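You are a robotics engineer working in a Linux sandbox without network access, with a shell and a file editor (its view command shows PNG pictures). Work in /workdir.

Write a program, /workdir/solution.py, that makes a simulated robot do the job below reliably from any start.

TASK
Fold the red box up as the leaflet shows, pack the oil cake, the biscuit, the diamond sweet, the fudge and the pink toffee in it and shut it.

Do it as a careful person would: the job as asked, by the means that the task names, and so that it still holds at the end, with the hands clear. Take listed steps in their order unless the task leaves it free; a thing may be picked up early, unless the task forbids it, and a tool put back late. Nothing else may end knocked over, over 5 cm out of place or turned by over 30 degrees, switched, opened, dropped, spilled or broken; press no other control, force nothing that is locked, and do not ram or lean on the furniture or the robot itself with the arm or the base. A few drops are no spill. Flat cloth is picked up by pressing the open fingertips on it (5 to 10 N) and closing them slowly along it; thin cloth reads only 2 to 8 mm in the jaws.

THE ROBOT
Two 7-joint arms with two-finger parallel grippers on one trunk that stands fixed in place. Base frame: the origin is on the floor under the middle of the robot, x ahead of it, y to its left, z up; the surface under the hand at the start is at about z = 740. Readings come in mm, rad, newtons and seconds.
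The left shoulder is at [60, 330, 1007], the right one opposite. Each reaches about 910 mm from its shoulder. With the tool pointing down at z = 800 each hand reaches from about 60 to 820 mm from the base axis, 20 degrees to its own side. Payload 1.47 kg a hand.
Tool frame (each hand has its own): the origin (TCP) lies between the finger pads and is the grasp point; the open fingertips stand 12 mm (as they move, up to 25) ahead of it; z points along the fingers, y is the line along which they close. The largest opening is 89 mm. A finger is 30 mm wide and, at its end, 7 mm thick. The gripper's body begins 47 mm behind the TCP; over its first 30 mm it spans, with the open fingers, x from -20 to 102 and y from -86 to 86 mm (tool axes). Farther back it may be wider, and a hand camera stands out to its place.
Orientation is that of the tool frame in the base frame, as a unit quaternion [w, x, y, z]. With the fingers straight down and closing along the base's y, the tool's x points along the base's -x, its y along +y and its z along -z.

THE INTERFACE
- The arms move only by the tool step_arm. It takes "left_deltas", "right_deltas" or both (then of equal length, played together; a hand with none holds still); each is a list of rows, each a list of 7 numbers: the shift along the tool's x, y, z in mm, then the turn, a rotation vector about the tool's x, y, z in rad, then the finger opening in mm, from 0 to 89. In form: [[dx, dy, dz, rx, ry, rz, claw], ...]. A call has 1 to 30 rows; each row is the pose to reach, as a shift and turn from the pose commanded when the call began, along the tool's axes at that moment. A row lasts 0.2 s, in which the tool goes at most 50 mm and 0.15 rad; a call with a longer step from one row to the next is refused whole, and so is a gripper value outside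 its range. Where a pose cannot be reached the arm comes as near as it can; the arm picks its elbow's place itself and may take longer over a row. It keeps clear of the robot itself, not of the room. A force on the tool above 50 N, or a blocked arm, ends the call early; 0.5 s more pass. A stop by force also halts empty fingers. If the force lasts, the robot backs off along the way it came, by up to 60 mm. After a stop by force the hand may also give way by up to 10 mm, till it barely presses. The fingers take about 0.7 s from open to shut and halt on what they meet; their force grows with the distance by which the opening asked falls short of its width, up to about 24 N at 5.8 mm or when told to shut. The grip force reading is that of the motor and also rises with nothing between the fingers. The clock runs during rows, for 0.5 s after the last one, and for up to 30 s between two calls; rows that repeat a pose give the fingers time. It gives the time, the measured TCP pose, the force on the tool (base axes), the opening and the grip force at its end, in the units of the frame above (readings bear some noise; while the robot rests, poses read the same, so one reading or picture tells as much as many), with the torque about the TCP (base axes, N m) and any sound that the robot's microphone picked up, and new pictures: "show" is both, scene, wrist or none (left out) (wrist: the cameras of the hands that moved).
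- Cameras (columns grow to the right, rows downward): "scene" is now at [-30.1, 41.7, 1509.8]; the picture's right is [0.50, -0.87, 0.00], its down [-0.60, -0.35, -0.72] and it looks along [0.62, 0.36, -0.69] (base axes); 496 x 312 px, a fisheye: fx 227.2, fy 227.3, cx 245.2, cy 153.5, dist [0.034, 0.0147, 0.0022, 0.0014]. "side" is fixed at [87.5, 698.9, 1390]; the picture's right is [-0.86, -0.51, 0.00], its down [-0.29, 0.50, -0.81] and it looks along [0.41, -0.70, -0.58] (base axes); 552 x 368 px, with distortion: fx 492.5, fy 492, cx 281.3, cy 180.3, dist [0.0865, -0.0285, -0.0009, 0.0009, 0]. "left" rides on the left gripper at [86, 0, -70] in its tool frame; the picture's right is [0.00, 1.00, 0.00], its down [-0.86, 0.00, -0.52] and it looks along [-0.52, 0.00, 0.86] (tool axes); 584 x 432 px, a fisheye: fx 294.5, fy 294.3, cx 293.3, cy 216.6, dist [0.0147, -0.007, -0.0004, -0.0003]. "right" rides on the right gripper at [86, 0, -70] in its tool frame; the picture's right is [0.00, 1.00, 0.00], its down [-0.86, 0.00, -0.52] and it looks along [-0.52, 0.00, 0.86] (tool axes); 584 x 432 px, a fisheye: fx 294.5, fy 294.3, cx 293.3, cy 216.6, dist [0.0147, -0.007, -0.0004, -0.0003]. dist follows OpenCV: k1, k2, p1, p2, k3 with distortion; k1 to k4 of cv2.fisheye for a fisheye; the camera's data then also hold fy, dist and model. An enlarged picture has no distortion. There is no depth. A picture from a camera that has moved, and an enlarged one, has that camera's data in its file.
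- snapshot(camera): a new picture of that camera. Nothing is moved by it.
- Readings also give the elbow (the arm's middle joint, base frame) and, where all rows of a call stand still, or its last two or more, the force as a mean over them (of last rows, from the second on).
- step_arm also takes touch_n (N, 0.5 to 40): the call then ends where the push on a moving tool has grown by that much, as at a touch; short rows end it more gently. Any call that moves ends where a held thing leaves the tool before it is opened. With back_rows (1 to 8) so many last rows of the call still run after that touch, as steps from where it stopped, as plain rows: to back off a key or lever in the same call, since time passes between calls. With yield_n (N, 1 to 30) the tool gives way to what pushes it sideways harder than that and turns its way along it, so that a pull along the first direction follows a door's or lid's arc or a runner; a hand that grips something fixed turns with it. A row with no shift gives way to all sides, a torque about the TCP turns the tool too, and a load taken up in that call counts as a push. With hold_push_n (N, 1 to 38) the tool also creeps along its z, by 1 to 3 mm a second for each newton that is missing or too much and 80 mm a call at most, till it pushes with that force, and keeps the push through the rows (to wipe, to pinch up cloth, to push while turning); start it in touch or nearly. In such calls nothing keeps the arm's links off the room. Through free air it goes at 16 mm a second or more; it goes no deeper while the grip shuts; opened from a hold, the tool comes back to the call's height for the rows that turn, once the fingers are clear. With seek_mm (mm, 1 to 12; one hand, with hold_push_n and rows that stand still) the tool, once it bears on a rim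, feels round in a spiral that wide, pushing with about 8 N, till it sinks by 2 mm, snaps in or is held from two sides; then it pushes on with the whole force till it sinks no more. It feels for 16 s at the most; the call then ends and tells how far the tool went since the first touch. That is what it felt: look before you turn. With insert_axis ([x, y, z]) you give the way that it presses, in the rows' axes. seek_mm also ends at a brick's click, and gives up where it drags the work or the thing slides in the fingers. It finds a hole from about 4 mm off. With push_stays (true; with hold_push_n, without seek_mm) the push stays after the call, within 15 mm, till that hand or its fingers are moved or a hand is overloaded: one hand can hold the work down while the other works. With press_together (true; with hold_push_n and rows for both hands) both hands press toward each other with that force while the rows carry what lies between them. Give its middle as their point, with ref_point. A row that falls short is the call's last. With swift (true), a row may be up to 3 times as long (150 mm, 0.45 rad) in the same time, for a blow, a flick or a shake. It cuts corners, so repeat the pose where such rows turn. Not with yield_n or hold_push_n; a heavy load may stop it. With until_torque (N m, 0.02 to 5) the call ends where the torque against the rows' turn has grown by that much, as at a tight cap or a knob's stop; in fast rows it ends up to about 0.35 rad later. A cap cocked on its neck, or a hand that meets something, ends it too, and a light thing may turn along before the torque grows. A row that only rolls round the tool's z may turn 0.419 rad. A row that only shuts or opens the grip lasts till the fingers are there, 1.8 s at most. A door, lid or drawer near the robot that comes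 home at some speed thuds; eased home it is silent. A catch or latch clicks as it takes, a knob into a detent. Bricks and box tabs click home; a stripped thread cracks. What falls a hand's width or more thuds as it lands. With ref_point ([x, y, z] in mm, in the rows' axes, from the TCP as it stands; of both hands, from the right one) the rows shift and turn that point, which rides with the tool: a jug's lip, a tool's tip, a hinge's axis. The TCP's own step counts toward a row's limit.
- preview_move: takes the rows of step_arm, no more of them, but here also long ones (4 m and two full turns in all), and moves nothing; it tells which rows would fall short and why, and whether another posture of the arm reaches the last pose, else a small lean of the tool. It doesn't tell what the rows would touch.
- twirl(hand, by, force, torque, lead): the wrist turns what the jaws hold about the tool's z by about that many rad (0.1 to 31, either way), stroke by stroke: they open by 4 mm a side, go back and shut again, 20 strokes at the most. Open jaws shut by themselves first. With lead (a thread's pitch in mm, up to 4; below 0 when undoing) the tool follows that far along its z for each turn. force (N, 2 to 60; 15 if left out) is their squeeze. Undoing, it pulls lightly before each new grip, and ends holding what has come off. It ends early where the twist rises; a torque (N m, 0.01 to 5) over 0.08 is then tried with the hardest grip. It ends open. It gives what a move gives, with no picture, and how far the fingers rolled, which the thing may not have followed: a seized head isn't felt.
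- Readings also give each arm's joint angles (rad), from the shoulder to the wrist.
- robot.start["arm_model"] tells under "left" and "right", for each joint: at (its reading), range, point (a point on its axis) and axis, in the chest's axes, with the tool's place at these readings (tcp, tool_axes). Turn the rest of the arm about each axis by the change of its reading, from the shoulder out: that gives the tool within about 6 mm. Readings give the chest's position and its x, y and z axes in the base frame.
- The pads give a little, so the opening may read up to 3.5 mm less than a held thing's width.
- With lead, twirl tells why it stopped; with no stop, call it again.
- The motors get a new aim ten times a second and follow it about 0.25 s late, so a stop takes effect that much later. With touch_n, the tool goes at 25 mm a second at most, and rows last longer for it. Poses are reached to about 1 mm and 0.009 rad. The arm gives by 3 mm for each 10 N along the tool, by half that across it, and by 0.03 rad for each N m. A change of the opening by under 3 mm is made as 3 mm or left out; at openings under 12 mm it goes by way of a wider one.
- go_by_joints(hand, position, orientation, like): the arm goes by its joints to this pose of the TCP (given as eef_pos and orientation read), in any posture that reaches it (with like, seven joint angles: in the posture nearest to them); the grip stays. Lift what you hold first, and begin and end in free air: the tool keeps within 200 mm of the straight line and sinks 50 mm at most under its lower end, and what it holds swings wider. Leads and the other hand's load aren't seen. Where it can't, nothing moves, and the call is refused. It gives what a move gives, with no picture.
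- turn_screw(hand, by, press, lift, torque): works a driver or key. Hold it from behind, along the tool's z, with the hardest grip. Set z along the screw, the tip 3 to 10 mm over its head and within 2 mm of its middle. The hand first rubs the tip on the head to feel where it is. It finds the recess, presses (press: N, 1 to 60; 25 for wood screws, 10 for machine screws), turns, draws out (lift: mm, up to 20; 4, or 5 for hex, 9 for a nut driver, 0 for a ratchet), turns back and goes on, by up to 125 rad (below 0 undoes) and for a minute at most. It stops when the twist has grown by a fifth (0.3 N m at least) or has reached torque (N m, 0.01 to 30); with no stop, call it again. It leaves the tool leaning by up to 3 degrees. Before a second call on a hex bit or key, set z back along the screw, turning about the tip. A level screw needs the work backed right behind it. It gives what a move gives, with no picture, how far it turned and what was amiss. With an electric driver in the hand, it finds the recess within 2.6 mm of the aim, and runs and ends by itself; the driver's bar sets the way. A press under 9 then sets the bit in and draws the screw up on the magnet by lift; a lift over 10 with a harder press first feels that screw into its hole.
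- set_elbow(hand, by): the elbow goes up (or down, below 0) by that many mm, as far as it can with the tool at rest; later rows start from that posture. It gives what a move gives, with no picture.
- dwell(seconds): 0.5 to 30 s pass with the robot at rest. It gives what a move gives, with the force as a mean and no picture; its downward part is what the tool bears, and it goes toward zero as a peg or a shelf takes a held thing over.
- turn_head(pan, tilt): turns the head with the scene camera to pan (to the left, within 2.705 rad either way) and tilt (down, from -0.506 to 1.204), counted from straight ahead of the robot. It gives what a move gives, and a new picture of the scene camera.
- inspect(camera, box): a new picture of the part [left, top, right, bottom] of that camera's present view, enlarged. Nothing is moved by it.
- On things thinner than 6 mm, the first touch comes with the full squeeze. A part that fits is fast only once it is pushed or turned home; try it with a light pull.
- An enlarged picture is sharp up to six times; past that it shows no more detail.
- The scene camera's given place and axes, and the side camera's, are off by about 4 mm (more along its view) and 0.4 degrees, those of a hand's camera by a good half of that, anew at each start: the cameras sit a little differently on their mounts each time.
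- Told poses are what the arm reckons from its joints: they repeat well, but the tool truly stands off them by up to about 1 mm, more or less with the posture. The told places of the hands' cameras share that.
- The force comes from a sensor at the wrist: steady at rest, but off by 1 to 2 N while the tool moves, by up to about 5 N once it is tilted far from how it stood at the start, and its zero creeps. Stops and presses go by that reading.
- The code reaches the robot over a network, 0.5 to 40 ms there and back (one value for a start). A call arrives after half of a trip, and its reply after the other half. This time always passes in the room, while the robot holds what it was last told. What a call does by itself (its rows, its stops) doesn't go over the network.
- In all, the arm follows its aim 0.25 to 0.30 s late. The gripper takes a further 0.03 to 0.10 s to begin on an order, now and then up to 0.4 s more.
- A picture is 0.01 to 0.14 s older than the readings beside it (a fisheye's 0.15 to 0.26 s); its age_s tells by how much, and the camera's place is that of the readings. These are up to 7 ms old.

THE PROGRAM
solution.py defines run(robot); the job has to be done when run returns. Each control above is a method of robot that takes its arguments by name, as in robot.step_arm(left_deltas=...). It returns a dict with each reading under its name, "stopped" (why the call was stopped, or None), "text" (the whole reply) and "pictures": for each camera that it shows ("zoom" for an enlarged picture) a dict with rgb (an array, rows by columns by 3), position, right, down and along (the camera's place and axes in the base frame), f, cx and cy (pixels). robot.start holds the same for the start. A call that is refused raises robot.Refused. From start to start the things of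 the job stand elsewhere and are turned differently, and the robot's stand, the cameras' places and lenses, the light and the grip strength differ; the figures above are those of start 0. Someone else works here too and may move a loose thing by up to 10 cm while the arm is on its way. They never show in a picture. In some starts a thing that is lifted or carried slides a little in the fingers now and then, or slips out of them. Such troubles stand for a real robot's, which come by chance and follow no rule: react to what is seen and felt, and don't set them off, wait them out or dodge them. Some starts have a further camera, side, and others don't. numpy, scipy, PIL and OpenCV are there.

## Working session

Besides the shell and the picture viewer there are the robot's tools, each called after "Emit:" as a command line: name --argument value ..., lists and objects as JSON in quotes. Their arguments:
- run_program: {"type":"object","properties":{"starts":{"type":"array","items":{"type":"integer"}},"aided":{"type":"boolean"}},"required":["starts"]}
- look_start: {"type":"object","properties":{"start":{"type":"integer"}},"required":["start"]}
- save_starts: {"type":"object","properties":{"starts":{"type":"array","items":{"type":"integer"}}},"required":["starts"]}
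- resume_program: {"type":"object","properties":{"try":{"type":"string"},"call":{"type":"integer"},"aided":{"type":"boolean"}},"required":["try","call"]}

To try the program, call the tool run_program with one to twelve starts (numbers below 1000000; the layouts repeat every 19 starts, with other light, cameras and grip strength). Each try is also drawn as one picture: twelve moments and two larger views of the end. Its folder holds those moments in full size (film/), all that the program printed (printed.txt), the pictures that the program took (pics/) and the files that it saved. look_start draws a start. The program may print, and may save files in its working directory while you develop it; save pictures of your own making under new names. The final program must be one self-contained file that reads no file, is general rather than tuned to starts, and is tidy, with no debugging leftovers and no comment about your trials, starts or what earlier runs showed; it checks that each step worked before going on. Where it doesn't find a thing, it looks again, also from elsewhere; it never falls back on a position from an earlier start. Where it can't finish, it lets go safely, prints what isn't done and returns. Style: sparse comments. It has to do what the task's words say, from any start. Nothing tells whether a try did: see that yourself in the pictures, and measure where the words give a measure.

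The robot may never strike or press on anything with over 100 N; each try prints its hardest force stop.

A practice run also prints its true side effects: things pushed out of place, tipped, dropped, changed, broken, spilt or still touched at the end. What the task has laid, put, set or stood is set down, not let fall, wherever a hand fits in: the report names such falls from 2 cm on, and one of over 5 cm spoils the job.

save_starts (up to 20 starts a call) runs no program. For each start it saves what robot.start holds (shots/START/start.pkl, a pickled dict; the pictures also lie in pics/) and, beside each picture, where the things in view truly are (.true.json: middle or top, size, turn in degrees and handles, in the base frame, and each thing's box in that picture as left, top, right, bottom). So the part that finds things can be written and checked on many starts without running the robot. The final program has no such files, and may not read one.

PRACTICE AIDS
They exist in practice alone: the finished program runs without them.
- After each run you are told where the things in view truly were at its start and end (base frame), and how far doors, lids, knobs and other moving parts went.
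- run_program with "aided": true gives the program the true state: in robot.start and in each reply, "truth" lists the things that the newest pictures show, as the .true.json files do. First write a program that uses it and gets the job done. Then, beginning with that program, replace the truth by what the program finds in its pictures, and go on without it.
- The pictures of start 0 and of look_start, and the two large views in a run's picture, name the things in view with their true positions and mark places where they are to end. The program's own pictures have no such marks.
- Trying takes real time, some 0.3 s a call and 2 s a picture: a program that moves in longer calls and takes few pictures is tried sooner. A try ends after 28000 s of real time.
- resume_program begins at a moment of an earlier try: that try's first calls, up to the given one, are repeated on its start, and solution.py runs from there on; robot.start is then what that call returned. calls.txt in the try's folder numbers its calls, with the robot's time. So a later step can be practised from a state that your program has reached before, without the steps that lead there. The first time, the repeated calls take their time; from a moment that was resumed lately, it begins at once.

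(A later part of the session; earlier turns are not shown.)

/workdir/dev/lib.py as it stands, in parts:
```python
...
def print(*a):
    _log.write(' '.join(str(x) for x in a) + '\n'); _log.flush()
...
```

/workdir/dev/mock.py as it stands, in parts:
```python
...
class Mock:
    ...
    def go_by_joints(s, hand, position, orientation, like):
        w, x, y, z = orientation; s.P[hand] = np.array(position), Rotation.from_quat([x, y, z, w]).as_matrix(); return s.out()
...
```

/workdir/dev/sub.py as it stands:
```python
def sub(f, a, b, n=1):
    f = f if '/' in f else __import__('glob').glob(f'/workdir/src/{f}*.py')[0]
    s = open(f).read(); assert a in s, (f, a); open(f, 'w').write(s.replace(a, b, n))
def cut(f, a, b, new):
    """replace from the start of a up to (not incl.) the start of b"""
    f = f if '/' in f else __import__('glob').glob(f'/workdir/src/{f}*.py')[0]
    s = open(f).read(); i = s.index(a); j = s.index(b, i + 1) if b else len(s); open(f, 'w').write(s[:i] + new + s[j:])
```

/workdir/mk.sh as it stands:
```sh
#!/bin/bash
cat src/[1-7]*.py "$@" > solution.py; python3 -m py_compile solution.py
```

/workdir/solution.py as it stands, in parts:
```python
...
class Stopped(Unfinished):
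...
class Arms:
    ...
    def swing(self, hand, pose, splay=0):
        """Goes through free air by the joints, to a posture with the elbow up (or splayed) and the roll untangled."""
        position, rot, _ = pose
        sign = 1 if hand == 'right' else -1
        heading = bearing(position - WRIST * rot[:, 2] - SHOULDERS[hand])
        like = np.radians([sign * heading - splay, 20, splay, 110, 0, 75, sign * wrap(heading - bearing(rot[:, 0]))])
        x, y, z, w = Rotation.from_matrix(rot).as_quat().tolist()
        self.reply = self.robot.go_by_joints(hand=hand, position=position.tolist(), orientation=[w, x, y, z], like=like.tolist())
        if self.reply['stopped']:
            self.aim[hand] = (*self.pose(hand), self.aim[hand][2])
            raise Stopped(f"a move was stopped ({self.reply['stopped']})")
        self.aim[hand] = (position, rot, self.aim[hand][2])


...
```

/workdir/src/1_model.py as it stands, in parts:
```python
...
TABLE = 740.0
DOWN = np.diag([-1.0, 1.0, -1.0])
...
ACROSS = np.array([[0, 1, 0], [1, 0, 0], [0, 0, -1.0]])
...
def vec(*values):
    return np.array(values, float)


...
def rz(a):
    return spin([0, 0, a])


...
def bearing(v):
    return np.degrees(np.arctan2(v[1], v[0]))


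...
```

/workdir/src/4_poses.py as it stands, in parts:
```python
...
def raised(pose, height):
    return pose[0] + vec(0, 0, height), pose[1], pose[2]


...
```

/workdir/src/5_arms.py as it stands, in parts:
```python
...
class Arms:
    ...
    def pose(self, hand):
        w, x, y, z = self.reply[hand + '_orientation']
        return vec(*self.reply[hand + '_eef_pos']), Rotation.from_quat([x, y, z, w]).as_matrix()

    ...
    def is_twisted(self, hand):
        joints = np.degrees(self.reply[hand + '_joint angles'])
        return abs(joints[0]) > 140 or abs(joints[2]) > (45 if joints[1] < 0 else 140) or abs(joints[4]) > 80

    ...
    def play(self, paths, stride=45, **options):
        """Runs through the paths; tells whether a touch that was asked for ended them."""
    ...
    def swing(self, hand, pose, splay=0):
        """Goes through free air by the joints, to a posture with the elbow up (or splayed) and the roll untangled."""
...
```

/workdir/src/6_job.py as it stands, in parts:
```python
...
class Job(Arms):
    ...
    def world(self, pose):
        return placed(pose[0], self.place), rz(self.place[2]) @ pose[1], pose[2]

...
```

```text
truly, at the start (base frame, mm): red box middle [451.0, -76.0, 741.0], turned -124.0 degrees; oil cake middle [757.0, 173.0, 762.0], turned 92.0 degrees; red box inside top [452.0, -77.0, 743.0], turned -124.0 degrees; biscuit middle [718.0, 100.0, 756.0], turned 92.0 degrees; diamond sweet middle [675.0, 171.0, 756.0], turned 100.0 degrees; fudge middle [636.0, 98.0, 758.0], turned 176.0 degrees; pink toffee middle [593.0, 168.0, 757.0], turned 85.0 degrees; cotton wick middle [445.0, 302.0, 757.0], turned 90.0 degrees; cotton wick middle [495.0, 302.0, 757.0], turned 90.0 degrees; oil cup middle [492.0, 374.0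, 751.0], turned 90.0 degrees; cotton wick middle [545.0, 302.0, 757.0], turned 90.0 degrees; cotton wick middle [595.0, 302.0, 757.0], turned 90.0 degrees; oil cup middle [440.0, 450.0, 751.0], turned 90.0 degrees; oil cup middle [596.0, 374.0, 751.0], turned 90.0 degrees; oil cup middle [544.0, 450.0, 751.0], turned 90.0 degrees; red box right side middle [391.0, -165.0, 741.0], turned to -0.0 degrees (shut 90.0, open 0.0)
truly, at the end (base frame, mm): red box middle [451.0, -129.0, 741.0], turned -180.0 degrees; oil cake middle [495.0, -146.0, 757.0], turned 148.0 degrees; red box inside top [451.0, -131.0, 743.0], turned -180.0 degrees; biscuit middle [471.0, -94.0, 751.0], turned -99.0 degrees; diamond sweet middle [444.0, -155.0, 751.0], turned -122.0 degrees; fudge middle [414.0, -99.0, 753.0], turned 179.0 degrees; pink toffee middle [404.0, -156.0, 752.0], turned -179.0 degrees; red box lid middle [451.0, -136.0, 789.0], turned to 94.3 degrees (shut 90.0, open 0.0); red box right lid wing middle [375.0, -134.0, 770.0], turned to 93.0 degrees (shut 90.0, open 0.0); red box right side middle [369.0, -130.0, 767.0], turned to 89.6 degrees (shut 90.0, open 0.0); red box right back ear middle [398.0, -208.0, 767.0], turned to 89.4 degrees (shut 90.0, open 0.0); red box back wall middle [451.0, -212.0, 767.0], turned to 87.6 degrees (shut 90.0, open 0.0); red box wall top middle [451.0, -51.0, 792.0], turned to 88.6 degrees (shut 90.0, open 0.0); red box right front ear middle [399.0, -51.0, 767.0], turned to 89.6 degrees (shut 90.0, open 0.0); red box lid flap middle [451.0, -59.0, 766.0], turned to 85.4 degrees (shut 90.0, open 0.0); red box inner wall middle [451.0, -55.0, 767.0], turned to 90.6 degrees (shut 90.0, open 0.0)
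truly, parts that move: red box right side turns from 90 (shut) to 0 (open) degrees: -0 at the start, -0 to 153.2 on the way, 89.6 at the end; red box right back ear turns from 90 (shut) to 0 (open) degrees: 0 at the start, -53.1 to 153.5 on the way, 89.4 at the end; red box back wall turns from 90 (shut) to 0 (open) degrees: -0 at the start, -0 to 90.5 on the way, 87.6 at the end; red box right front ear turns from 90 (shut) to 0 (open) degrees: -0 at the start, -53.1 to 149.2 on the way, 89.6 at the end; red box front wall turns from 90 (shut) to 0 (open) degrees: -0 at the start, -0 to 90.6 on the way, 89.4 at the end; red box right lid wing turns from 90 (shut) to 0 (open) degrees: 0 at the start, -0.1 to 156.9 on the way, 93 at the end; red box wall top turns from 90 (shut) to 0 (open) degrees: -0 at the start, -0 to 91.5 on the way, 88.6 at the end; red box inner wall turns from 90 (shut) to 0 (open) degrees: -0 at the start, -0 to 109.5 on the way, 90.6 at the end

start 1911: the program ran to its end; ended at 748 s after 349 calls; force stops 0; side effects: none; picture: runs/076_start1911/film.png
truly, at the start (base frame, mm): red box middle [430.0, -10.0, 741.0], turned -114.0 degrees; oil cake middle [540.0, 309.0, 762.0], turned 103.0 degrees; red box inside top [432.0, -11.0, 743.0], turned -114.0 degrees; biscuit middle [516.0, 229.0, 756.0], turned 103.0 degrees; diamond sweet middle [460.0, 291.0, 756.0], turned 111.0 degrees; fudge middle [436.0, 211.0, 758.0], turned -173.0 degrees; pink toffee middle [380.0, 273.0, 757.0], turned 96.0 degrees; red box back wall middle [527.0, -54.0, 741.0], turned to -0.0 degrees (shut 90.0, open 0.0); red box left back ear middle [570.0, 44.0, 741.0], turned to 0.0 degrees (shut 90.0, open 0.0); oil cup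 middle [442.0, 474.0, 751.0], turned 90.0 degrees; red box left side middle [473.0, 87.0, 741.0], turned to -0.0 degrees (shut 90.0, open 0.0); red box lid middle [620.0, -95.0, 741.0], turned to 0.0 degrees (shut 90.0, open 0.0); cotton wick middle [445.0, 402.0, 757.0], turned 90.0 degrees; red box left lid wing middle [662.0, -9.0, 741.0], turned to 0.0 degrees (shut 90.0, open 0.0); cotton wick middle [495.0, 402.0, 757.0], turned 90.0 degrees; red box right back ear middle [484.0, -151.0, 741.0], turned to 0.0 degrees (shut 90.0, open 0.0)
truly, at the end (base frame, mm): red box middle [461.0, -84.0, 741.0], turned -180.0 degrees; oil cake middle [500.0, -102.0, 757.0], turned -157.0 degrees; red box inside top [461.0, -86.0, 743.0], turned -180.0 degrees; biscuit middle [479.0, -48.0, 751.0], turned -86.0 degrees; diamond sweet middle [454.0, -110.0, 751.0], turned -123.0 degrees; fudge middle [421.0, -54.0, 753.0], turned 179.0 degrees; pink toffee middle [413.0, -113.0, 752.0], turned -179.0 degrees; red box lid middle [461.0, -91.0, 789.0], turned to 93.9 degrees (shut 90.0, open 0.0); red box right lid wing middle [384.0, -89.0, 770.0], turned to 91.5 degrees (shut 90.0, open 0.0); red box right side middle [379.0, -84.0, 767.0], turned to 89.5 degrees (shut 90.0, open 0.0); red box right back ear middle [408.0, -163.0, 767.0], turned to 89.4 degrees (shut 90.0, open 0.0); red box back wall middle [461.0, -167.0, 767.0], turned to 87.6 degrees (shut 90.0, open 0.0); red box wall top middle [460.0, -6.0, 791.0], turned to 90.6 degrees (shut 90.0, open 0.0); red box right front ear middle [408.0, -6.0, 767.0], turned to 89.6 degrees (shut 90.0, open 0.0); red box lid flap middle [460.0, -14.0, 767.0], turned to 85.8 degrees (shut 90.0, open 0.0); red box inner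 wall middle [460.0, -9.0, 767.0], turned to 88.6 degrees (shut 90.0, open 0.0)
truly, parts that move: red box back wall turns from 90 (shut) to 0 (open) degrees: -0 at the start, -0.1 to 90.5 on the way, 87.6 at the end; red box left back ear turns from 90 (shut) to 0 (open) degrees: 0 at the start, -30 to 150.7 on the way, 89.4 at the end; red box left side turns from 90 (shut) to 0 (open) degrees: -0 at the start, -0 to 147.3 on the way, 89.4 at the end; red box lid turns from 90 (shut) to 0 (open) degrees: 0 at the start, -0.3 to 93.9 on the way, 93.9 at the end; red box left lid wing turns from 90 (shut) to 0 (open) degrees: 0 at the start, 0 to 162.2 on the way, 96.5 at the end; red box right back ear turns from 90 (shut) to 0 (open) degrees: 0 at the start, -40.5 to 151.3 on the way, 89.4 at the end; red box front wall turns from 90 (shut) to 0 (open) degrees: -0 at the start, -0 to 90.6 on the way, 89.4 at the end; red box wall top turns from 90 (shut) to 0 (open) degrees: -0 at the start, -0 to 93.9 on the way, 90.6 at the end

start 1917: the program ran to its end; ended at 740 s after 338 calls; force stops 0; side effects: none; picture: runs/076_start1917/film.png
truly, at the start (base frame, mm): red box middle [381.0, -149.0, 741.0], turned -83.0 degrees; oil cake middle [380.0, 39.0, 762.0], turned -72.0 degrees; red box inside top [383.0, -149.0, 743.0], turned -83.0 degrees; biscuit middle [396.0, 120.0, 756.0], turned -72.0 degrees; diamond sweet middle [458.0, 65.0, 756.0], turned -64.0 degrees; fudge middle [474.0, 146.0, 758.0], turned 12.0 degrees; pink toffee middle [535.0, 90.0, 757.0], turned -79.0 degrees; red box right back ear middle [500.0, -241.0, 741.0], turned to 0.0 degrees (shut 90.0, open 0.0); red box right side middle [395.0, -255.0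, 741.0], turned to -0.0 degrees (shut 90.0, open 0.0); red box back wall middle [487.0, -136.0, 741.0], turned to -0.0 degrees (shut 90.0, open 0.0); red box right lid wing middle [603.0, -217.0, 741.0], turned to 0.0 degrees (shut 90.0, open 0.0); red box lid middle [587.0, -122.0, 741.0], turned to 0.0 degrees (shut 90.0, open 0.0); red box right front ear middle [288.0, -269.0, 741.0], turned to -0.0 degrees (shut 90.0, open 0.0); red box left back ear middle [472.0, -30.0, 741.0], turned to 0.0 degrees (shut 90.0, open 0.0); cotton wick middle [445.0, 252.0, 757.0], turned 90.0 degrees; cotton wick middle [395.0, 252.0, 757.0], turned 90.0 degrees
truly, at the end (base frame, mm): red box middle [451.0, -131.0, 741.0], turned -180.0 degrees; oil cake middle [494.0, -147.0, 757.0], turned 30.0 degrees; red box inside top [451.0, -133.0, 743.0], turned -180.0 degrees; biscuit middle [471.0, -95.0, 751.0], turned 97.0 degrees; diamond sweet middle [446.0, -156.0, 751.0], turned 58.0 degrees; fudge middle [411.0, -100.0, 753.0], turned 179.0 degrees; pink toffee middle [405.0, -159.0, 752.0], turned 1.0 degrees; red box lid middle [451.0, -137.0, 791.0], turned to 92.0 degrees (shut 90.0, open 0.0); red box right lid wing middle [375.0, -135.0, 771.0], turned to 93.7 degrees (shut 90.0, open 0.0); red box right side middle [369.0, -132.0, 767.0], turned to 89.3 degrees (shut 90.0, open 0.0); red box right back ear middle [397.0, -210.0, 767.0], turned to 89.5 degrees (shut 90.0, open 0.0); red box back wall middle [451.0, -214.0, 767.0], turned to 88.6 degrees (shut 90.0, open 0.0); red box wall top middle [451.0, -53.0, 792.0], turned to 86.9 degrees (shut 90.0, open 0.0); red box right front ear middle [398.0, -53.0, 767.0], turned to 89.6 degrees (shut 90.0, open 0.0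); red box lid flap middle [451.0, -61.0, 769.0], turned to 87.9 degrees (shut 90.0, open 0.0); red box inner wall middle [451.0, -57.0, 767.0], turned to 92.3 degrees (shut 90.0, open 0.0)
truly, parts that move: red box right back ear turns from 90 (shut) to 0 (open) degrees: 0 at the start, -32.7 to 153.2 on the way, 89.5 at the end; red box right side turns from 90 (shut) to 0 (open) degrees: -0 at the start, -0 to 147.9 on the way, 89.3 at the end; red box back wall turns from 90 (shut) to 0 (open) degrees: -0 at the start, -0.1 to 90.5 on the way, 88.6 at the end; red box right lid wing turns from 90 (shut) to 0 (open) degrees: 0 at the start, -0.1 to 157.6 on the way, 93.7 at the end; red box lid turns from 90 (shut) to 0 (open) degrees: 0 at the start, -0.6 to 92 on the way, 92 at the end; red box right front ear turns from 90 (shut) to 0 (open) degrees: -0 at the start, -32.8 to 148.7 on the way, 89.6 at the end; red box left back ear turns from 90 (shut) to 0 (open) degrees: 0 at the start, -30.7 to 151.3 on the way, 89.5 at the end; red box front wall turns from 90 (shut) to 0 (open) degrees: -0 at the start, -0 to 90.6 on the way, 89.4 at the end
```

```bash
cd /workdir; tail -32 runs/076_start1909/calls.txt; python3 - <<'E'
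from PIL import Image
import glob
fs=sorted(glob.glob('runs/076_start1908/pics/*_left.png'))
print(len(fs), fs[-8:])
W=Image.new('RGB',(3*500,2*370))
for i,f in enumerate([fs[-6],fs[-5],fs[-3],fs[-2],fs[-1],'runs/076_start1908/film/'+sorted(x.split('/')[-1] for x in glob.glob('runs/076_start1908/film/*'))[-1]]):
    im=Image.open(f).convert('RGB').resize((500,370)); W.paste(im,((i%3)*500,(i//3)*370))
W.save('/tmp/a.png')
E
```

```text
142 286.3 s snapshot
143 289.1 s go_by_joints
144 291.5 s step_arm
145 292.8 s step_arm
146 294.4 s step_arm
147 295.9 s step_arm
148 297.5 s step_arm
149 299.1 s step_arm
150 300.3 s step_arm
151 302.1 s step_arm
152 303.2 s step_arm
153 307.0 s step_arm
154 310.6 s step_arm
155 312.5 s step_arm
156 313.7 s step_arm
157 314.7 s step_arm
158 317.1 s step_arm
159 317.1 s snapshot
160 318.3 s step_arm
161 320.9 s step_arm
162 321.8 s step_arm
163 324.1 s step_arm
164 324.9 s step_arm
165 325.7 s step_arm
166 326.4 s step_arm
167 327.2 s step_arm
168 328.1 s step_arm
169 328.9 s step_arm
170 329.6 s step_arm
171 330.4 s step_arm
172 331.2 s step_arm
173 331.9 s step_arm
31 ['runs/076_start1908/pics/326_left.png', 'runs/076_start1908/pics/333_left.png', 'runs/076_start1908/pics/335_left.png', 'runs/076_start1908/pics/337_left.png', 'runs/076_start1908/pics/345_left.png', 'runs/076_start1908/pics/352_left.png', 'runs/076_start1908/pics/354_left.png', 'runs/076_start1908/pics/375_left.png']
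```

View /tmp/a.png

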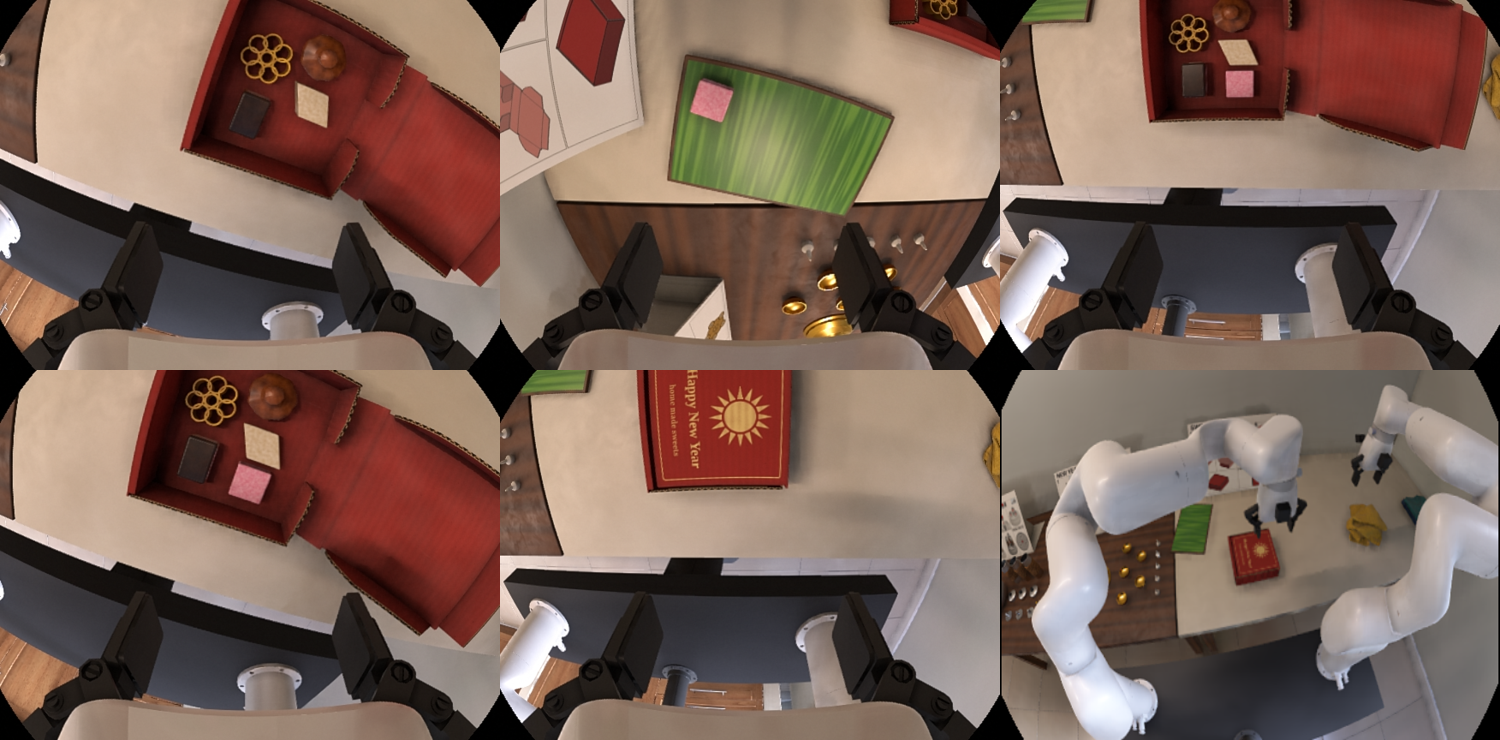

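View /workdir/runs/076_start1909/film.png

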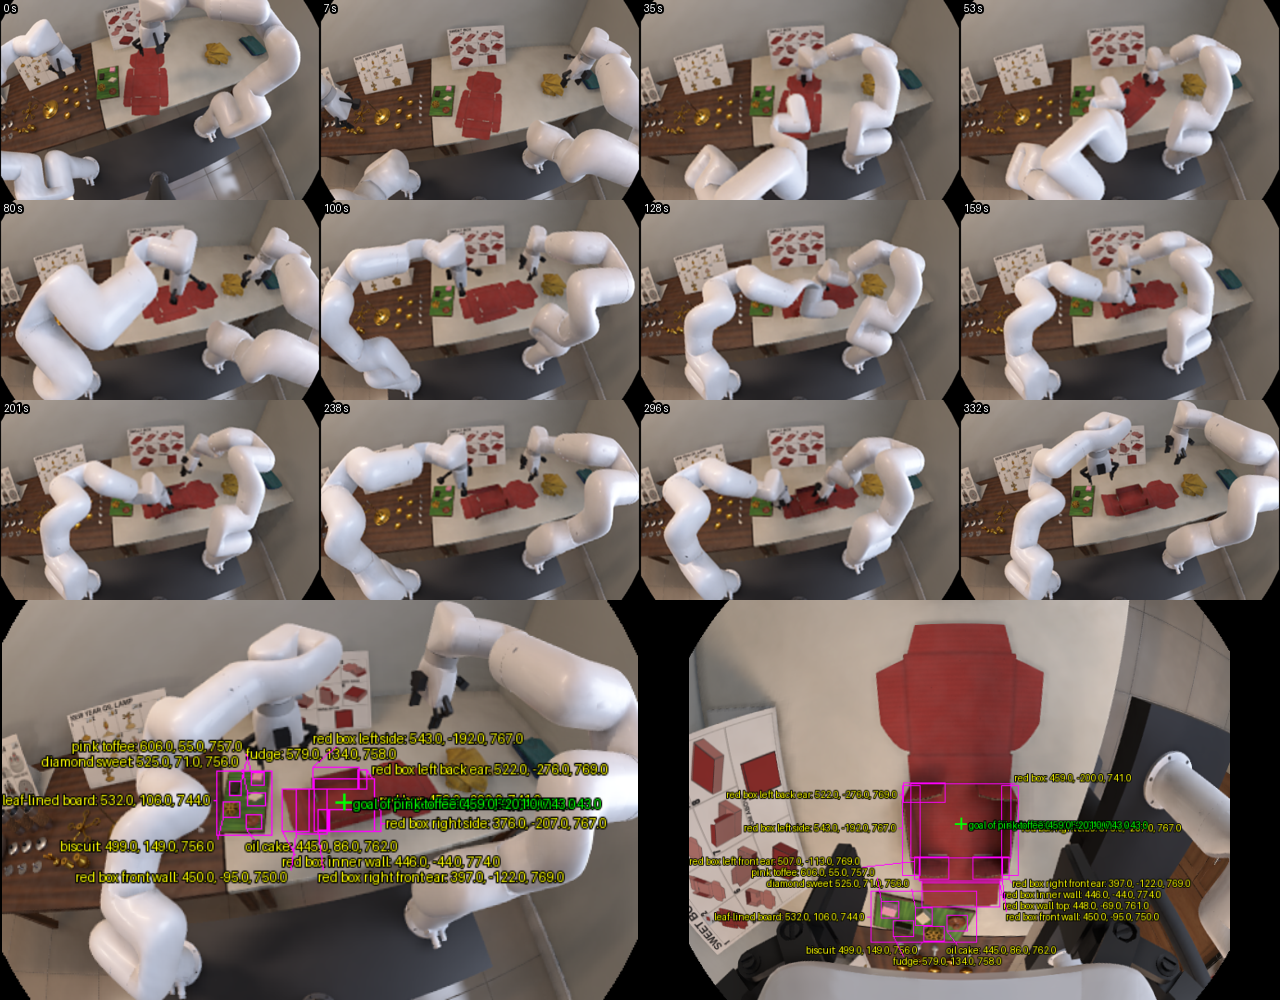

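```bash
cd /workdir; cat > dev/r9.py <<'E'


def run(robot):
    np.set_printoptions(suppress=True, precision=0)
    job = Job(robot)
    job.place = vec(459, -200, 185)
    def show(t): print(t, 'L', job.pose('left')[0], round(bearing(job.pose('left')[1][:, 0])), np.degrees(job.reply['left_joint angles']), job.is_twisted('left'), 'R', job.pose('right')[0], np.degrees(job.reply['right_joint angles']))
    show('start')
    print([np.degrees(j['range']) for j in robot.start['arm_model']['left']['joints']] if 'arm_model' in robot.start and 'joints' in robot.start['arm_model']['left'] else '')
    goal = job.world((vec(0, -170, 200), rz(90) @ ACROSS, 89))
    def tr(t, f):
        try: f(); show(t + ' ok'); return True
        except (robot.Refused, Stopped) as e: print(t, 'failed:', e); show('  '); return False
    tr('direct', lambda: job.swing('left', goal))
    clear = (vec(520, 120, TABLE + 260), *job.aim['left'][1:])
    tr('rows to clear', lambda: job.play({'left': [clear]}))
    tr('swing at clear', lambda: job.swing('left', clear))
    tr('swing to goal', lambda: job.swing('left', goal))
E
./mk.sh dev/r9.py
```

```text
(no output)
```

Emit:
resume_program --try "076_start1909" --call 158

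```text
start 1909: the program ran to its end; ended at 326 s after 4 calls; force stops 0; side effects: none; picture: runs/077_start1909/film.png
truly, at the start (base frame, mm): red box middle [417.0, -115.0, 741.0], turned -110.0 degrees; oil cake middle [445.0, 86.0, 762.0], turned -101.0 degrees; red box inside top [419.0, -116.0, 743.0], turned -110.0 degrees; biscuit middle [499.0, 149.0, 756.0], turned -101.0 degrees; diamond sweet middle [525.0, 71.0, 756.0], turned -93.0 degrees; fudge middle [579.0, 134.0, 758.0], turned -17.0 degrees; pink toffee middle [606.0, 55.0, 757.0], turned -108.0 degrees; cotton wick middle [495.0, 252.0, 757.0], turned 90.0 degrees; cotton wick middle [445.0, 252.0, 757.0], turned 90.0 degrees; cotton wick middle [545.0, 252.0, 757.0], turned 90.0 degrees; cotton wick middle [395.0, 252.0, 757.0], turned 90.0 degrees; oil cup middle [442.0, 324.0, 751.0], turned 90.0 degrees; oil cup middle [546.0, 324.0, 751.0], turned 90.0 degrees; cotton wick middle [595.0, 252.0, 757.0], turned 90.0 degrees; red box right side middle [381.0, -216.0, 741.0], turned to -0.0 degrees (shut 90.0, open 0.0); red box back wall middle [518.0, -152.0, 741.0], turned to -0.0 degrees (shut 90.0, open 0.0)
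truly, at the end (base frame, mm): red box middle [459.0, -200.0, 741.0], turned -175.0 degrees; oil cake middle [445.0, 86.0, 762.0], turned -101.0 degrees; red box inside top [459.0, -201.0, 743.0], turned -175.0 degrees; biscuit middle [499.0, 149.0, 756.0], turned -101.0 degrees; diamond sweet middle [525.0, 71.0, 756.0], turned -93.0 degrees; fudge middle [579.0, 134.0, 758.0], turned -17.0 degrees; pink toffee middle [606.0, 55.0, 757.0], turned -108.0 degrees; red box inner wall middle [446.0, -44.0, 774.0], turned to 2.5 degrees (shut 90.0, open 0.0); red box wall top middle [448.0, -69.0, 761.0], turned to 6.8 degrees (shut 90.0, open 0.0); red box lid middle [477.0, -407.0, 742.0], turned to -0.0 degrees (shut 90.0, open 0.0); red box right front ear middle [397.0, -122.0, 769.0], turned to 81.8 degrees (shut 90.0, open 0.0); red box left front ear middle [507.0, -113.0, 769.0], turned to 81.4 degrees (shut 90.0, open 0.0); red box front wall middle [450.0, -95.0, 750.0], turned to 20.5 degrees (shut 90.0, open 0.0); red box left back ear middle [522.0, -276.0, 769.0], turned to 82.2 degrees (shut 90.0, open 0.0); red box right back ear middle [411.0, -285.0, 769.0], turned to 84.0 degrees (shut 90.0, open 0.0); red box back wall middle [469.0, -306.0, 742.0], turned to 0.0 degrees (shut 90.0, open 0.0)
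truly, parts that move: red box right side turns from 90 (shut) to 0 (open) degrees: -0 at the start, -0 to 147.7 on the way, 84.7 at the end; red box back wall turns from 90 (shut) to 0 (open) degrees: -0 at the start, -0 to 0.2 on the way, 0 at the end; red box right back ear turns from 90 (shut) to 0 (open) degrees: 0 at the start, -31.8 to 153.1 on the way, 84 at the end; red box front wall turns from 90 (shut) to 0 (open) degrees: -0 at the start, -0 to 50.1 on the way, 20.5 at the end; red box right front ear turns from 90 (shut) to 0 (open) degrees: -0 at the start, -31.9 to 149.3 on the way, 81.8 at the end; red box left side turns from 90 (shut) to 0 (open) degrees: -0 at the start, -0 to 146.7 on the way, 84.9 at the end; red box left back ear turns from 90 (shut) to 0 (open) degrees: 0 at the start, -27.9 to 150.5 on the way, 82.2 at the end; red box wall top turns from 90 (shut) to 0 (open) degrees: -0 at the start, -0 to 16.6 on the way, 6.8 at the end
start L [442. -30. 939.] 5 [  24.   54.   50.   55.  142.  -85. -112.] True R [ 477. -397.  940.] [ -5.  -7.  -4. 129.  -1.  58.  76.]

direct ok L [445. -30. 939.] 5 [ 47.  12.  -4. 106.   1.  61.  47.] False R [ 477. -397.  940.] [ -5.  -7.  -4. 129.  -1.  58.  76.]
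rows to clear ok L [ 520.  120. 1000.] 5 [ 35.   6. -11. 105.   1.  70.  28.] False R [ 477. -397.  940.] [ -5.  -7.  -4. 129.  -1.  58.  76.]
swing at clear ok L [ 520.  120. 1000.] 5 [ 35.   6. -11. 105.   1.  70.  28.] False R [ 477. -397.  940.] [ -5.  -7.  -4. 129.  -1.  58.  76.]
swing to goal ok L [444. -30. 940.] 5 [ 50.  12.  -8. 106.   2.  62.  47.] False R [ 477. -397.  940.] [ -5.  -7.  -4. 129.  -1.  58.  76.]
```

```bash
cd /workdir; cat > dev/r9.py <<'E'


def run(robot):
    import time
    np.set_printoptions(suppress=True, precision=0)
    job = Job(robot); rng = np.random.default_rng(0); t0 = time.time()
    r0 = robot.start; flipped = dict(hand='left', position=list(r0['left_eef_pos']), orientation=list(r0['left_orientation']), like=list(r0['left_joint angles']))
    def q(): return np.degrees(job.reply['left_joint angles'])
    def tr(t, f):
        try: f(); print(' ', t, 'ok', q()); return True
        except (robot.Refused, Stopped) as e: print(' ', t, 'FAILED:', e); return False
    def back():
        for i in range(5):
            k = dict(flipped); k['position'] = (np.array(k['position']) + rng.normal(0, 3, 3) * (i > 0)).tolist()
            try: job.reply = robot.go_by_joints(**k)
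            except robot.Refused as e: print('  back refused', e); continue
            job.aim['left'] = (*job.pose('left'), 89); return True
    for n in range(14):
        if time.time() - t0 > 150: break
        job.place = vec(459, -200, 185) + rng.normal(0, (2, 2, .7))
        goal = job.world((vec(0, -170, 200), rz(90) @ ACROSS, 89))
        print(n, q(), round(time.time() - t0))
        if n % 4 == 3:
            clear = (vec(520, 120, TABLE + 260), *job.aim['left'][1:])
            tr('rows to clear', lambda: job.play({'left': [clear]})); tr('at clear', lambda: job.swing('left', clear)); tr('goal', lambda: job.swing('left', goal))
        elif not tr('direct', lambda: job.swing('left', goal)):
            tr('again', lambda: job.swing('left', goal)) or tr('higher', lambda: job.swing('left', raised(goal, 40))) or tr('clear', lambda: job.swing('left', (vec(520, 120, TABLE + 260), *goal[1:]))) or tr('aside', lambda: job.swing('left', (vec(300, 480, 1050), rz(90) @ DOWN, 89)))
        if not back(): break
E
./mk.sh dev/r9.py
```

```text
(no output)
```

Emit:
resume_program --try "076_start1909" --call 158

```text
start 1909: the program ran to its end; ended at 419 s after 25 calls; force stops 0; side effects: none; picture: runs/078_start1909/film.png
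truly, at the start (base frame, mm): red box middle [417.0, -115.0, 741.0], turned -110.0 degrees; oil cake middle [445.0, 86.0, 762.0], turned -101.0 degrees; red box inside top [419.0, -116.0, 743.0], turned -110.0 degrees; biscuit middle [499.0, 149.0, 756.0], turned -101.0 degrees; diamond sweet middle [525.0, 71.0, 756.0], turned -93.0 degrees; fudge middle [579.0, 134.0, 758.0], turned -17.0 degrees; pink toffee middle [606.0, 55.0, 757.0], turned -108.0 degrees; cotton wick middle [495.0, 252.0, 757.0], turned 90.0 degrees; cotton wick middle [445.0, 252.0, 757.0], turned 90.0 degrees; cotton wick middle [545.0, 252.0, 757.0], turned 90.0 degrees; cotton wick middle [395.0, 252.0, 757.0], turned 90.0 degrees; oil cup middle [442.0, 324.0, 751.0], turned 90.0 degrees; oil cup middle [546.0, 324.0, 751.0], turned 90.0 degrees; cotton wick middle [595.0, 252.0, 757.0], turned 90.0 degrees; red box right side middle [381.0, -216.0, 741.0], turned to -0.0 degrees (shut 90.0, open 0.0); red box back wall middle [518.0, -152.0, 741.0], turned to -0.0 degrees (shut 90.0, open 0.0)
truly, at the end (base frame, mm): red box middle [459.0, -200.0, 741.0], turned -175.0 degrees; oil cake middle [445.0, 86.0, 762.0], turned -101.0 degrees; red box inside top [459.0, -201.0, 743.0], turned -175.0 degrees; biscuit middle [499.0, 149.0, 756.0], turned -101.0 degrees; diamond sweet middle [525.0, 71.0, 756.0], turned -93.0 degrees; fudge middle [579.0, 134.0, 758.0], turned -17.0 degrees; pink toffee middle [606.0, 55.0, 757.0], turned -108.0 degrees; red box inner wall middle [446.0, -44.0, 774.0], turned to 2.5 degrees (shut 90.0, open 0.0); red box wall top middle [448.0, -69.0, 761.0], turned to 6.8 degrees (shut 90.0, open 0.0); red box lid middle [477.0, -407.0, 742.0], turned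 to -0.0 degrees (shut 90.0, open 0.0); red box right front ear middle [397.0, -122.0, 769.0], turned to 81.8 degrees (shut 90.0, open 0.0); red box front wall middle [450.0, -95.0, 750.0], turned to 20.5 degrees (shut 90.0, open 0.0); red box left front ear middle [507.0, -113.0, 769.0], turned to 81.4 degrees (shut 90.0, open 0.0); red box left back ear middle [522.0, -276.0, 769.0], turned to 82.2 degrees (shut 90.0, open 0.0); red box right back ear middle [411.0, -285.0, 769.0], turned to 84.0 degrees (shut 90.0, open 0.0); red box back wall middle [469.0, -306.0, 742.0], turned to 0.0 degrees (shut 90.0, open 0.0)
truly, parts that move: red box right side turns from 90 (shut) to 0 (open) degrees: -0 at the start, -0 to -0 on the way, -0 at the end; red box back wall turns from 90 (shut) to 0 (open) degrees: -0 at the start, -0 to -0 on the way, 0 at the end; red box inner wall turns from 90 (shut) to 0 (open) degrees: 2.5 at the start, 2.5 to 2.5 on the way, 2.5 at the end; red box wall top turns from 90 (shut) to 0 (open) degrees: 6.8 at the start, 6.8 to 6.8 on the way, 6.8 at the end; red box right front ear turns from 90 (shut) to 0 (open) degrees: 81.8 at the start, 81.8 to 81.8 on the way, 81.8 at the end; red box lid turns from 90 (shut) to 0 (open) degrees: -0 at the start, -0 to -0 on the way, -0 at the end; red box front wall turns from 90 (shut) to 0 (open) degrees: 20.5 at the start, 20.5 to 20.5 on the way, 20.5 at the end; red box left front ear turns from 90 (shut) to 0 (open) degrees: 81.4 at the start, 81.4 to 81.4 on the way, 81.4 at the end
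0 [  24.   54.   50.   55.  142.  -85. -112.] 0
  direct ok [ 52.  12.  -9. 107.   2.  61.  47.]
1 [  23.   54.   52.   56.  140.  -85. -111.] 13
  direct ok [ 49.  13.  -6. 106.   2.  62.  46.]
2 [  23.   54.   54.   56.  139.  -86. -110.] 24
  direct ok [ 47.  12.  -4. 107.   1.  61.  47.]
3 [  24.   53.   49.   56.  142.  -85. -112.] 38
  rows to clear ok [   4.   49.   53.   54.  143.  -92. -131.]
  at clear ok [  6.   6.  20. 105.  -3.  70.  31.]
  goal ok [ 49.  12.  -6. 107.   2.  61.  47.]
4 [  22.   55.   55.   56.  138.  -86. -110.] 60
  direct ok [ 48.  12.  -6. 106.   1.  61.  46.]
5 [  23.   54.   54.   56.  138.  -86. -110.] 74
  direct ok [ 48.  12.  -5. 107.   1.  61.  48.]
  back refused it found no way there; nothing moved
6 [  23.   53.   52.   57.  140.  -85. -111.] 89
  direct ok [ 48.  12.  -6. 106.   2.  62.  48.]
7 [  23.   54.   53.   56.  139.  -86. -111.] 104
  rows to clear ok [   3.   50.   57.   55.  140.  -92. -129.]
  at clear ok [ 24.   6.   1. 105.  -1.  69.  30.]
  goal ok [ 47.  11.  -4. 107.   1.  61.  49.]
8 [  23.   54.   53.   56.  139.  -86. -110.] 127
  direct ok [ 52.  12. -10. 107.   2.  61.  47.]
9 [  23.   55.   54.   56.  138.  -86. -110.] 141
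  direct ok [ 50.  13.  -7. 106.   2.  61.  46.]
```

```bash
cd /workdir; python3 - <<'E'
import sys; sys.path.insert(0,'dev')
from sub import *
sub('5', """        self.reply = self.robot.go_by_joints(hand=hand, position=position.tolist(), orientation=[w, x, y, z], like=like.tolist())
""", """        for height in (0, 3, 6, 12, 24):
            goal = raised(pose, height)[0]
            with suppress(self.robot.Refused):
                self.reply = self.robot.go_by_joints(hand=hand, position=goal.tolist(), orientation=[w, x, y, z], like=like.tolist())
                break
        else:
            raise Stopped(f'no way was found for the {hand} arm')
""")
sub('5', "        self.aim[hand] = (position, rot, self.aim[hand][2])\n", "        self.aim[hand] = (goal, rot, self.aim[hand][2])\n")
E
./mk.sh; diff good_v2.py solution.py; cp solution.py cand_v3.py; python3 dev/mock.py 0 2>&1 | tail -3; cmp solution.py cand_v3.py && echo same
```

```text
832c832,838
<         self.reply = self.robot.go_by_joints(hand=hand, position=position.tolist(), orientation=[w, x, y, z], like=like.tolist())
---
>         for height in (0, 3, 6, 12, 24):
>             goal = raised(pose, height)[0]
>             with suppress(self.robot.Refused):
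>                 self.reply = self.robot.go_by_joints(hand=hand, position=goal.tolist(), orientation=[w, x, y, z], like=like.tolist())
>                 break
>         else:
>             raise Stopped(f'no way was found for the {hand} arm')
836c842
<         self.aim[hand] = (position, rot, self.aim[hand][2])
---
>         self.aim[hand] = (goal, rot, self.aim[hand][2])
real 8
Gave up: could not pack the oil cake. Not done: pack the oil cake, pack the biscuit, pack the diamond sweet, pack the fudge, pack the pink toffee, shut the box
0 645 {}
same
```

Emit:
run_program --starts '[1909,5700,5702,5704,5707,5709,5712,5713,5714,5715,5716,5718]'

```text
start 1909: the program ran to its end; ended at 716 s after 329 calls; force stops 0; side effects: none; picture: runs/079_start1909/film.png
truly, at the start (base frame, mm): red box middle [417.0, -115.0, 741.0], turned -110.0 degrees; oil cake middle [445.0, 86.0, 762.0], turned -101.0 degrees; red box inside top [419.0, -116.0, 743.0], turned -110.0 degrees; biscuit middle [499.0, 149.0, 756.0], turned -101.0 degrees; diamond sweet middle [525.0, 71.0, 756.0], turned -93.0 degrees; fudge middle [579.0, 134.0, 758.0], turned -17.0 degrees; pink toffee middle [606.0, 55.0, 757.0], turned -108.0 degrees; cotton wick middle [495.0, 252.0, 757.0], turned 90.0 degrees; cotton wick middle [445.0, 252.0, 757.0], turned 90.0 degrees; cotton wick middle [545.0, 252.0, 757.0], turned 90.0 degrees; cotton wick middle [395.0, 252.0, 757.0], turned 90.0 degrees; oil cup middle [442.0, 324.0, 751.0], turned 90.0 degrees; oil cup middle [546.0, 324.0, 751.0], turned 90.0 degrees; cotton wick middle [595.0, 252.0, 757.0], turned 90.0 degrees; red box right side middle [381.0, -216.0, 741.0], turned to -0.0 degrees (shut 90.0, open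 0.0); red box back wall middle [518.0, -152.0, 741.0], turned to -0.0 degrees (shut 90.0, open 0.0)
truly, at the end (base frame, mm): red box middle [452.0, -131.0, 741.0], turned -180.0 degrees; oil cake middle [494.0, -148.0, 757.0], turned 1.0 degrees; red box inside top [452.0, -132.0, 743.0], turned -180.0 degrees; biscuit middle [472.0, -95.0, 751.0], turned 69.0 degrees; diamond sweet middle [447.0, -156.0, 751.0], turned 58.0 degrees; fudge middle [412.0, -101.0, 753.0], turned -1.0 degrees; pink toffee middle [407.0, -159.0, 752.0], turned 1.0 degrees; red box lid middle [452.0, -137.0, 791.0], turned to 92.2 degrees (shut 90.0, open 0.0); red box right lid wing middle [377.0, -134.0, 772.0], turned to 95.0 degrees (shut 90.0, open 0.0); red box right side middle [370.0, -131.0, 767.0], turned to 89.3 degrees (shut 90.0, open 0.0); red box right back ear middle [399.0, -209.0, 767.0], turned to 89.5 degrees (shut 90.0, open 0.0); red box back wall middle [453.0, -213.0, 767.0], turned to 88.3 degrees (shut 90.0, open 0.0); red box wall top middle [452.0, -52.0, 792.0], turned to 86.1 degrees (shut 90.0, open 0.0); red box right front ear middle [399.0, -53.0, 767.0], turned to 89.6 degrees (shut 90.0, open 0.0); red box lid flap middle [452.0, -60.0, 769.0], turned to 87.6 degrees (shut 90.0, open 0.0); red box inner wall middle [452.0, -56.0, 767.0], turned to 93.0 degrees (shut 90.0, open 0.0)
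truly, parts that move: red box right side turns from 90 (shut) to 0 (open) degrees: -0 at the start, -0 to 149.9 on the way, 89.3 at the end; red box back wall turns from 90 (shut) to 0 (open) degrees: -0 at the start, -0 to 90.5 on the way, 88.3 at the end; red box right back ear turns from 90 (shut) to 0 (open) degrees: 0 at the start, -40.9 to 152.7 on the way, 89.5 at the end; red box front wall turns from 90 (shut) to 0 (open) degrees: -0 at the start, -0 to 90.6 on the way, 89.4 at the end; red box right front ear turns from 90 (shut) to 0 (open) degrees: -0 at the start, -40.9 to 149.3 on the way, 89.6 at the end; red box left side turns from 90 (shut) to 0 (open) degrees: -0 at the start, -0 to 146.8 on the way, 89.1 at the end; red box left back ear turns from 90 (shut) to 0 (open) degrees: 0 at the start, -27.9 to 151.9 on the way, 89.5 at the end; red box wall top turns from 90 (shut) to 0 (open) degrees: -0 at the start, -0 to 88.4 on the way, 86.1 at the end

start 5700: the program ran to its end; ended at 749 s after 340 calls; force stops 0; side effects: none; picture: runs/079_start5700/film.png
truly, at the start (base frame, mm): red box middle [463.0, -102.0, 741.0], turned 172.0 degrees; oil cake middle [423.0, 190.0, 762.0], turned -88.0 degrees; red box inside top [462.0, -103.0, 743.0], turned 172.0 degrees; biscuit middle [462.0, 263.0, 756.0], turned -88.0 degrees; diamond sweet middle [505.0, 193.0, 756.0], turned -80.0 degrees; fudge middle [544.0, 266.0, 758.0], turned -4.0 degrees; pink toffee middle [587.0, 196.0, 757.0], turned -95.0 degrees; red box front wall middle [477.0, 4.0, 741.0], turned to -0.0 degrees (shut 90.0, open 0.0); red box wall top middle [481.0, 32.0, 741.0], turned to 0.0 degrees (shut 90.0, open 0.0); red box inner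 wall middle [485.0, 60.0, 741.0], turned to 0.0 degrees (shut 90.0, open 0.0); red box right front ear middle [372.0, 19.0, 741.0], turned to -0.0 degrees (shut 90.0, open 0.0); red box right side middle [357.0, -87.0, 741.0], turned to -0.0 degrees (shut 90.0, open 0.0); red box left front ear middle [583.0, -9.0, 741.0], turned to -0.0 degrees (shut 90.0, open 0.0); red box left side middle [568.0, -116.0, 741.0], turned to -0.0 degrees (shut 90.0, open 0.0); red box back wall middle [448.0, -207.0, 741.0], turned to -0.0 degrees (shut 90.0, open 0.0); cotton wick middle [395.0, 402.0, 757.0], turned 90.0 degrees
truly, at the end (base frame, mm): red box middle [440.0, -89.0, 741.0], turned -176.0 degrees; oil cake middle [483.0, -105.0, 757.0], turned 17.0 degrees; red box inside top [440.0, -91.0, 743.0], turned -176.0 degrees; biscuit middle [458.0, -53.0, 751.0], turned 85.0 degrees; diamond sweet middle [435.0, -116.0, 751.0], turned 60.0 degrees; fudge middle [401.0, -62.0, 753.0], turned 2.0 degrees; pink toffee middle [395.0, -121.0, 752.0], turned 3.0 degrees; red box lid middle [441.0, -96.0, 790.0], turned to 93.3 degrees (shut 90.0, open 0.0); red box right lid wing middle [365.0, -98.0, 771.0], turned to 93.6 degrees (shut 90.0, open 0.0); red box right side middle [359.0, -94.0, 767.0], turned to 89.4 degrees (shut 90.0, open 0.0); red box right back ear middle [392.0, -171.0, 767.0], turned to 89.4 degrees (shut 90.0, open 0.0); red box back wall middle [445.0, -172.0, 767.0], turned to 87.7 degrees (shut 90.0, open 0.0); red box wall top middle [435.0, -11.0, 792.0], turned to 90.4 degrees (shut 90.0, open 0.0); red box right front ear middle [383.0, -14.0, 767.0], turned to 89.6 degrees (shut 90.0, open 0.0); red box lid flap middle [436.0, -19.0, 768.0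], turned to 86.4 degrees (shut 90.0, open 0.0); red box inner wall middle [436.0, -15.0, 767.0], turned to 88.8 degrees (shut 90.0, open 0.0)
truly, parts that move: red box front wall turns from 90 (shut) to 0 (open) degrees: -0 at the start, -0 to 90.6 on the way, 89.4 at the end; red box wall top turns from 90 (shut) to 0 (open) degrees: 0 at the start, 0 to 93.6 on the way, 90.4 at the end; red box inner wall turns from 90 (shut) to 0 (open) degrees: 0 at the start, 0 to 108.6 on the way, 88.8 at the end; red box right front ear turns from 90 (shut) to 0 (open) degrees: -0 at the start, -44.2 to 151.2 on the way, 89.6 at the end; red box right side turns from 90 (shut) to 0 (open) degrees: -0 at the start, -0 to 150.7 on the way, 89.4 at the end; red box left front ear turns from 90 (shut) to 0 (open) degrees: -0 at the start, -30.1 to 149 on the way, 89.6 at the end; red box left side turns from 90 (shut) to 0 (open) degrees: -0 at the start, -0 to 147.3 on the way, 89.4 at the end; red box back wall turns from 90 (shut) to 0 (open) degrees: -0 at the start, -0 to 90.5 on the way, 87.7 at the end

start 5702: the program ran to its end; ended at 693 s after 318 calls; force stops 0; side effects: none; picture: runs/079_start5702/film.png
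truly, at the start (base frame, mm): red box middle [536.0, -229.0, 741.0], turned -166.0 degrees; oil cake middle [587.0, 89.0, 762.0], turned 80.0 degrees; red box inside top [536.0, -231.0, 743.0], turned -166.0 degrees; biscuit middle [535.0, 25.0, 756.0], turned 80.0 degrees; diamond sweet middle [507.0, 103.0, 756.0], turned 88.0 degrees; fudge middle [454.0, 39.0, 758.0], turned 164.0 degrees; pink toffee middle [426.0, 117.0, 757.0], turned 73.0 degrees; cotton wick middle [445.0, 252.0, 757.0], turned 90.0 degrees; cotton wick middle [395.0, 252.0, 757.0], turned 90.0 degrees; cotton wick middle [495.0, 252.0, 757.0], turned 90.0 degrees; cotton wick middle [345.0, 252.0, 757.0], turned 90.0 degrees; leaf-lined board middle [500.0, 68.0, 744.0], turned 80.0 degrees; cotton wick middle [545.0, 252.0, 757.0], turned 90.0 degrees; red box right front ear middle [407.0, -150.0, 741.0], turned to -0.0 degrees (shut 90.0, open 0.0); oil cup middle [392.0, 324.0, 751.0], turned 90.0 degrees; red box right side middle [432.0, -254.0, 741.0], turned to -0.0 degrees (shut 90.0, open 0.0)
truly, at the end (base frame, mm): red box middle [444.0, -155.0, 741.0], turned 180.0 degrees; oil cake middle [484.0, -171.0, 757.0], turned -178.0 degrees; red box inside top [444.0, -157.0, 743.0], turned 180.0 degrees; biscuit middle [463.0, -119.0, 751.0], turned -111.0 degrees; diamond sweet middle [438.0, -179.0, 751.0], turned -123.0 degrees; fudge middle [404.0, -124.0, 753.0], turned 178.0 degrees; pink toffee middle [396.0, -183.0, 752.0], turned -179.0 degrees; red box lid middle [444.0, -161.0, 791.0], turned to 91.3 degrees (shut 90.0, open 0.0); red box right lid wing middle [368.0, -158.0, 772.0], turned to 93.5 degrees (shut 90.0, open 0.0); red box right side middle [362.0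, -155.0, 767.0], turned to 89.2 degrees (shut 90.0, open 0.0); red box right back ear middle [390.0, -234.0, 767.0], turned to 89.5 degrees (shut 90.0, open 0.0); red box back wall middle [443.0, -237.0, 767.0], turned to 89.0 degrees (shut 90.0, open 0.0); red box wall top middle [444.0, -77.0, 792.0], turned to 85.2 degrees (shut 90.0, open 0.0); red box right front ear middle [391.0, -77.0, 767.0], turned to 89.6 degrees (shut 90.0, open 0.0); red box lid flap middle [444.0, -84.0, 770.0], turned to 88.7 degrees (shut 90.0, open 0.0); red box inner wall middle [444.0, -80.0, 767.0], turned to 94.0 degrees (shut 90.0, open 0.0)
truly, parts that move: red box right front ear turns from 90 (shut) to 0 (open) degrees: -0 at the start, -30.4 to 148.2 on the way, 89.6 at the end; red box right side turns from 90 (shut) to 0 (open) degrees: -0 at the start, -0 to 147.4 on the way, 89.2 at the end; red box front wall turns from 90 (shut) to 0 (open) degrees: -0 at the start, -0 to 90.6 on the way, 89.4 at the end; red box wall top turns from 90 (shut) to 0 (open) degrees: -0 at the start, -0 to 87.2 on the way, 85.2 at the end; red box inner wall turns from 90 (shut) to 0 (open) degrees: 0 at the start, 0 to 109 on the way, 94 at the end; red box right back ear turns from 90 (shut) to 0 (open) degrees: 0 at the start, -30.4 to 152.5 on the way, 89.5 at the end; red box right lid wing turns from 90 (shut) to 0 (open) degrees: 0 at the start, -0.2 to 157.3 on the way, 93.5 at the end; red box back wall turns from 90 (shut) to 0 (open) degrees: -0 at the start, -0 to 90.5 on the way, 89 at the end

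start 5704: the program ran to its end; ended at 719 s after 322 calls; force stops 0; side effects: none; picture: runs/079_start5704/film.png
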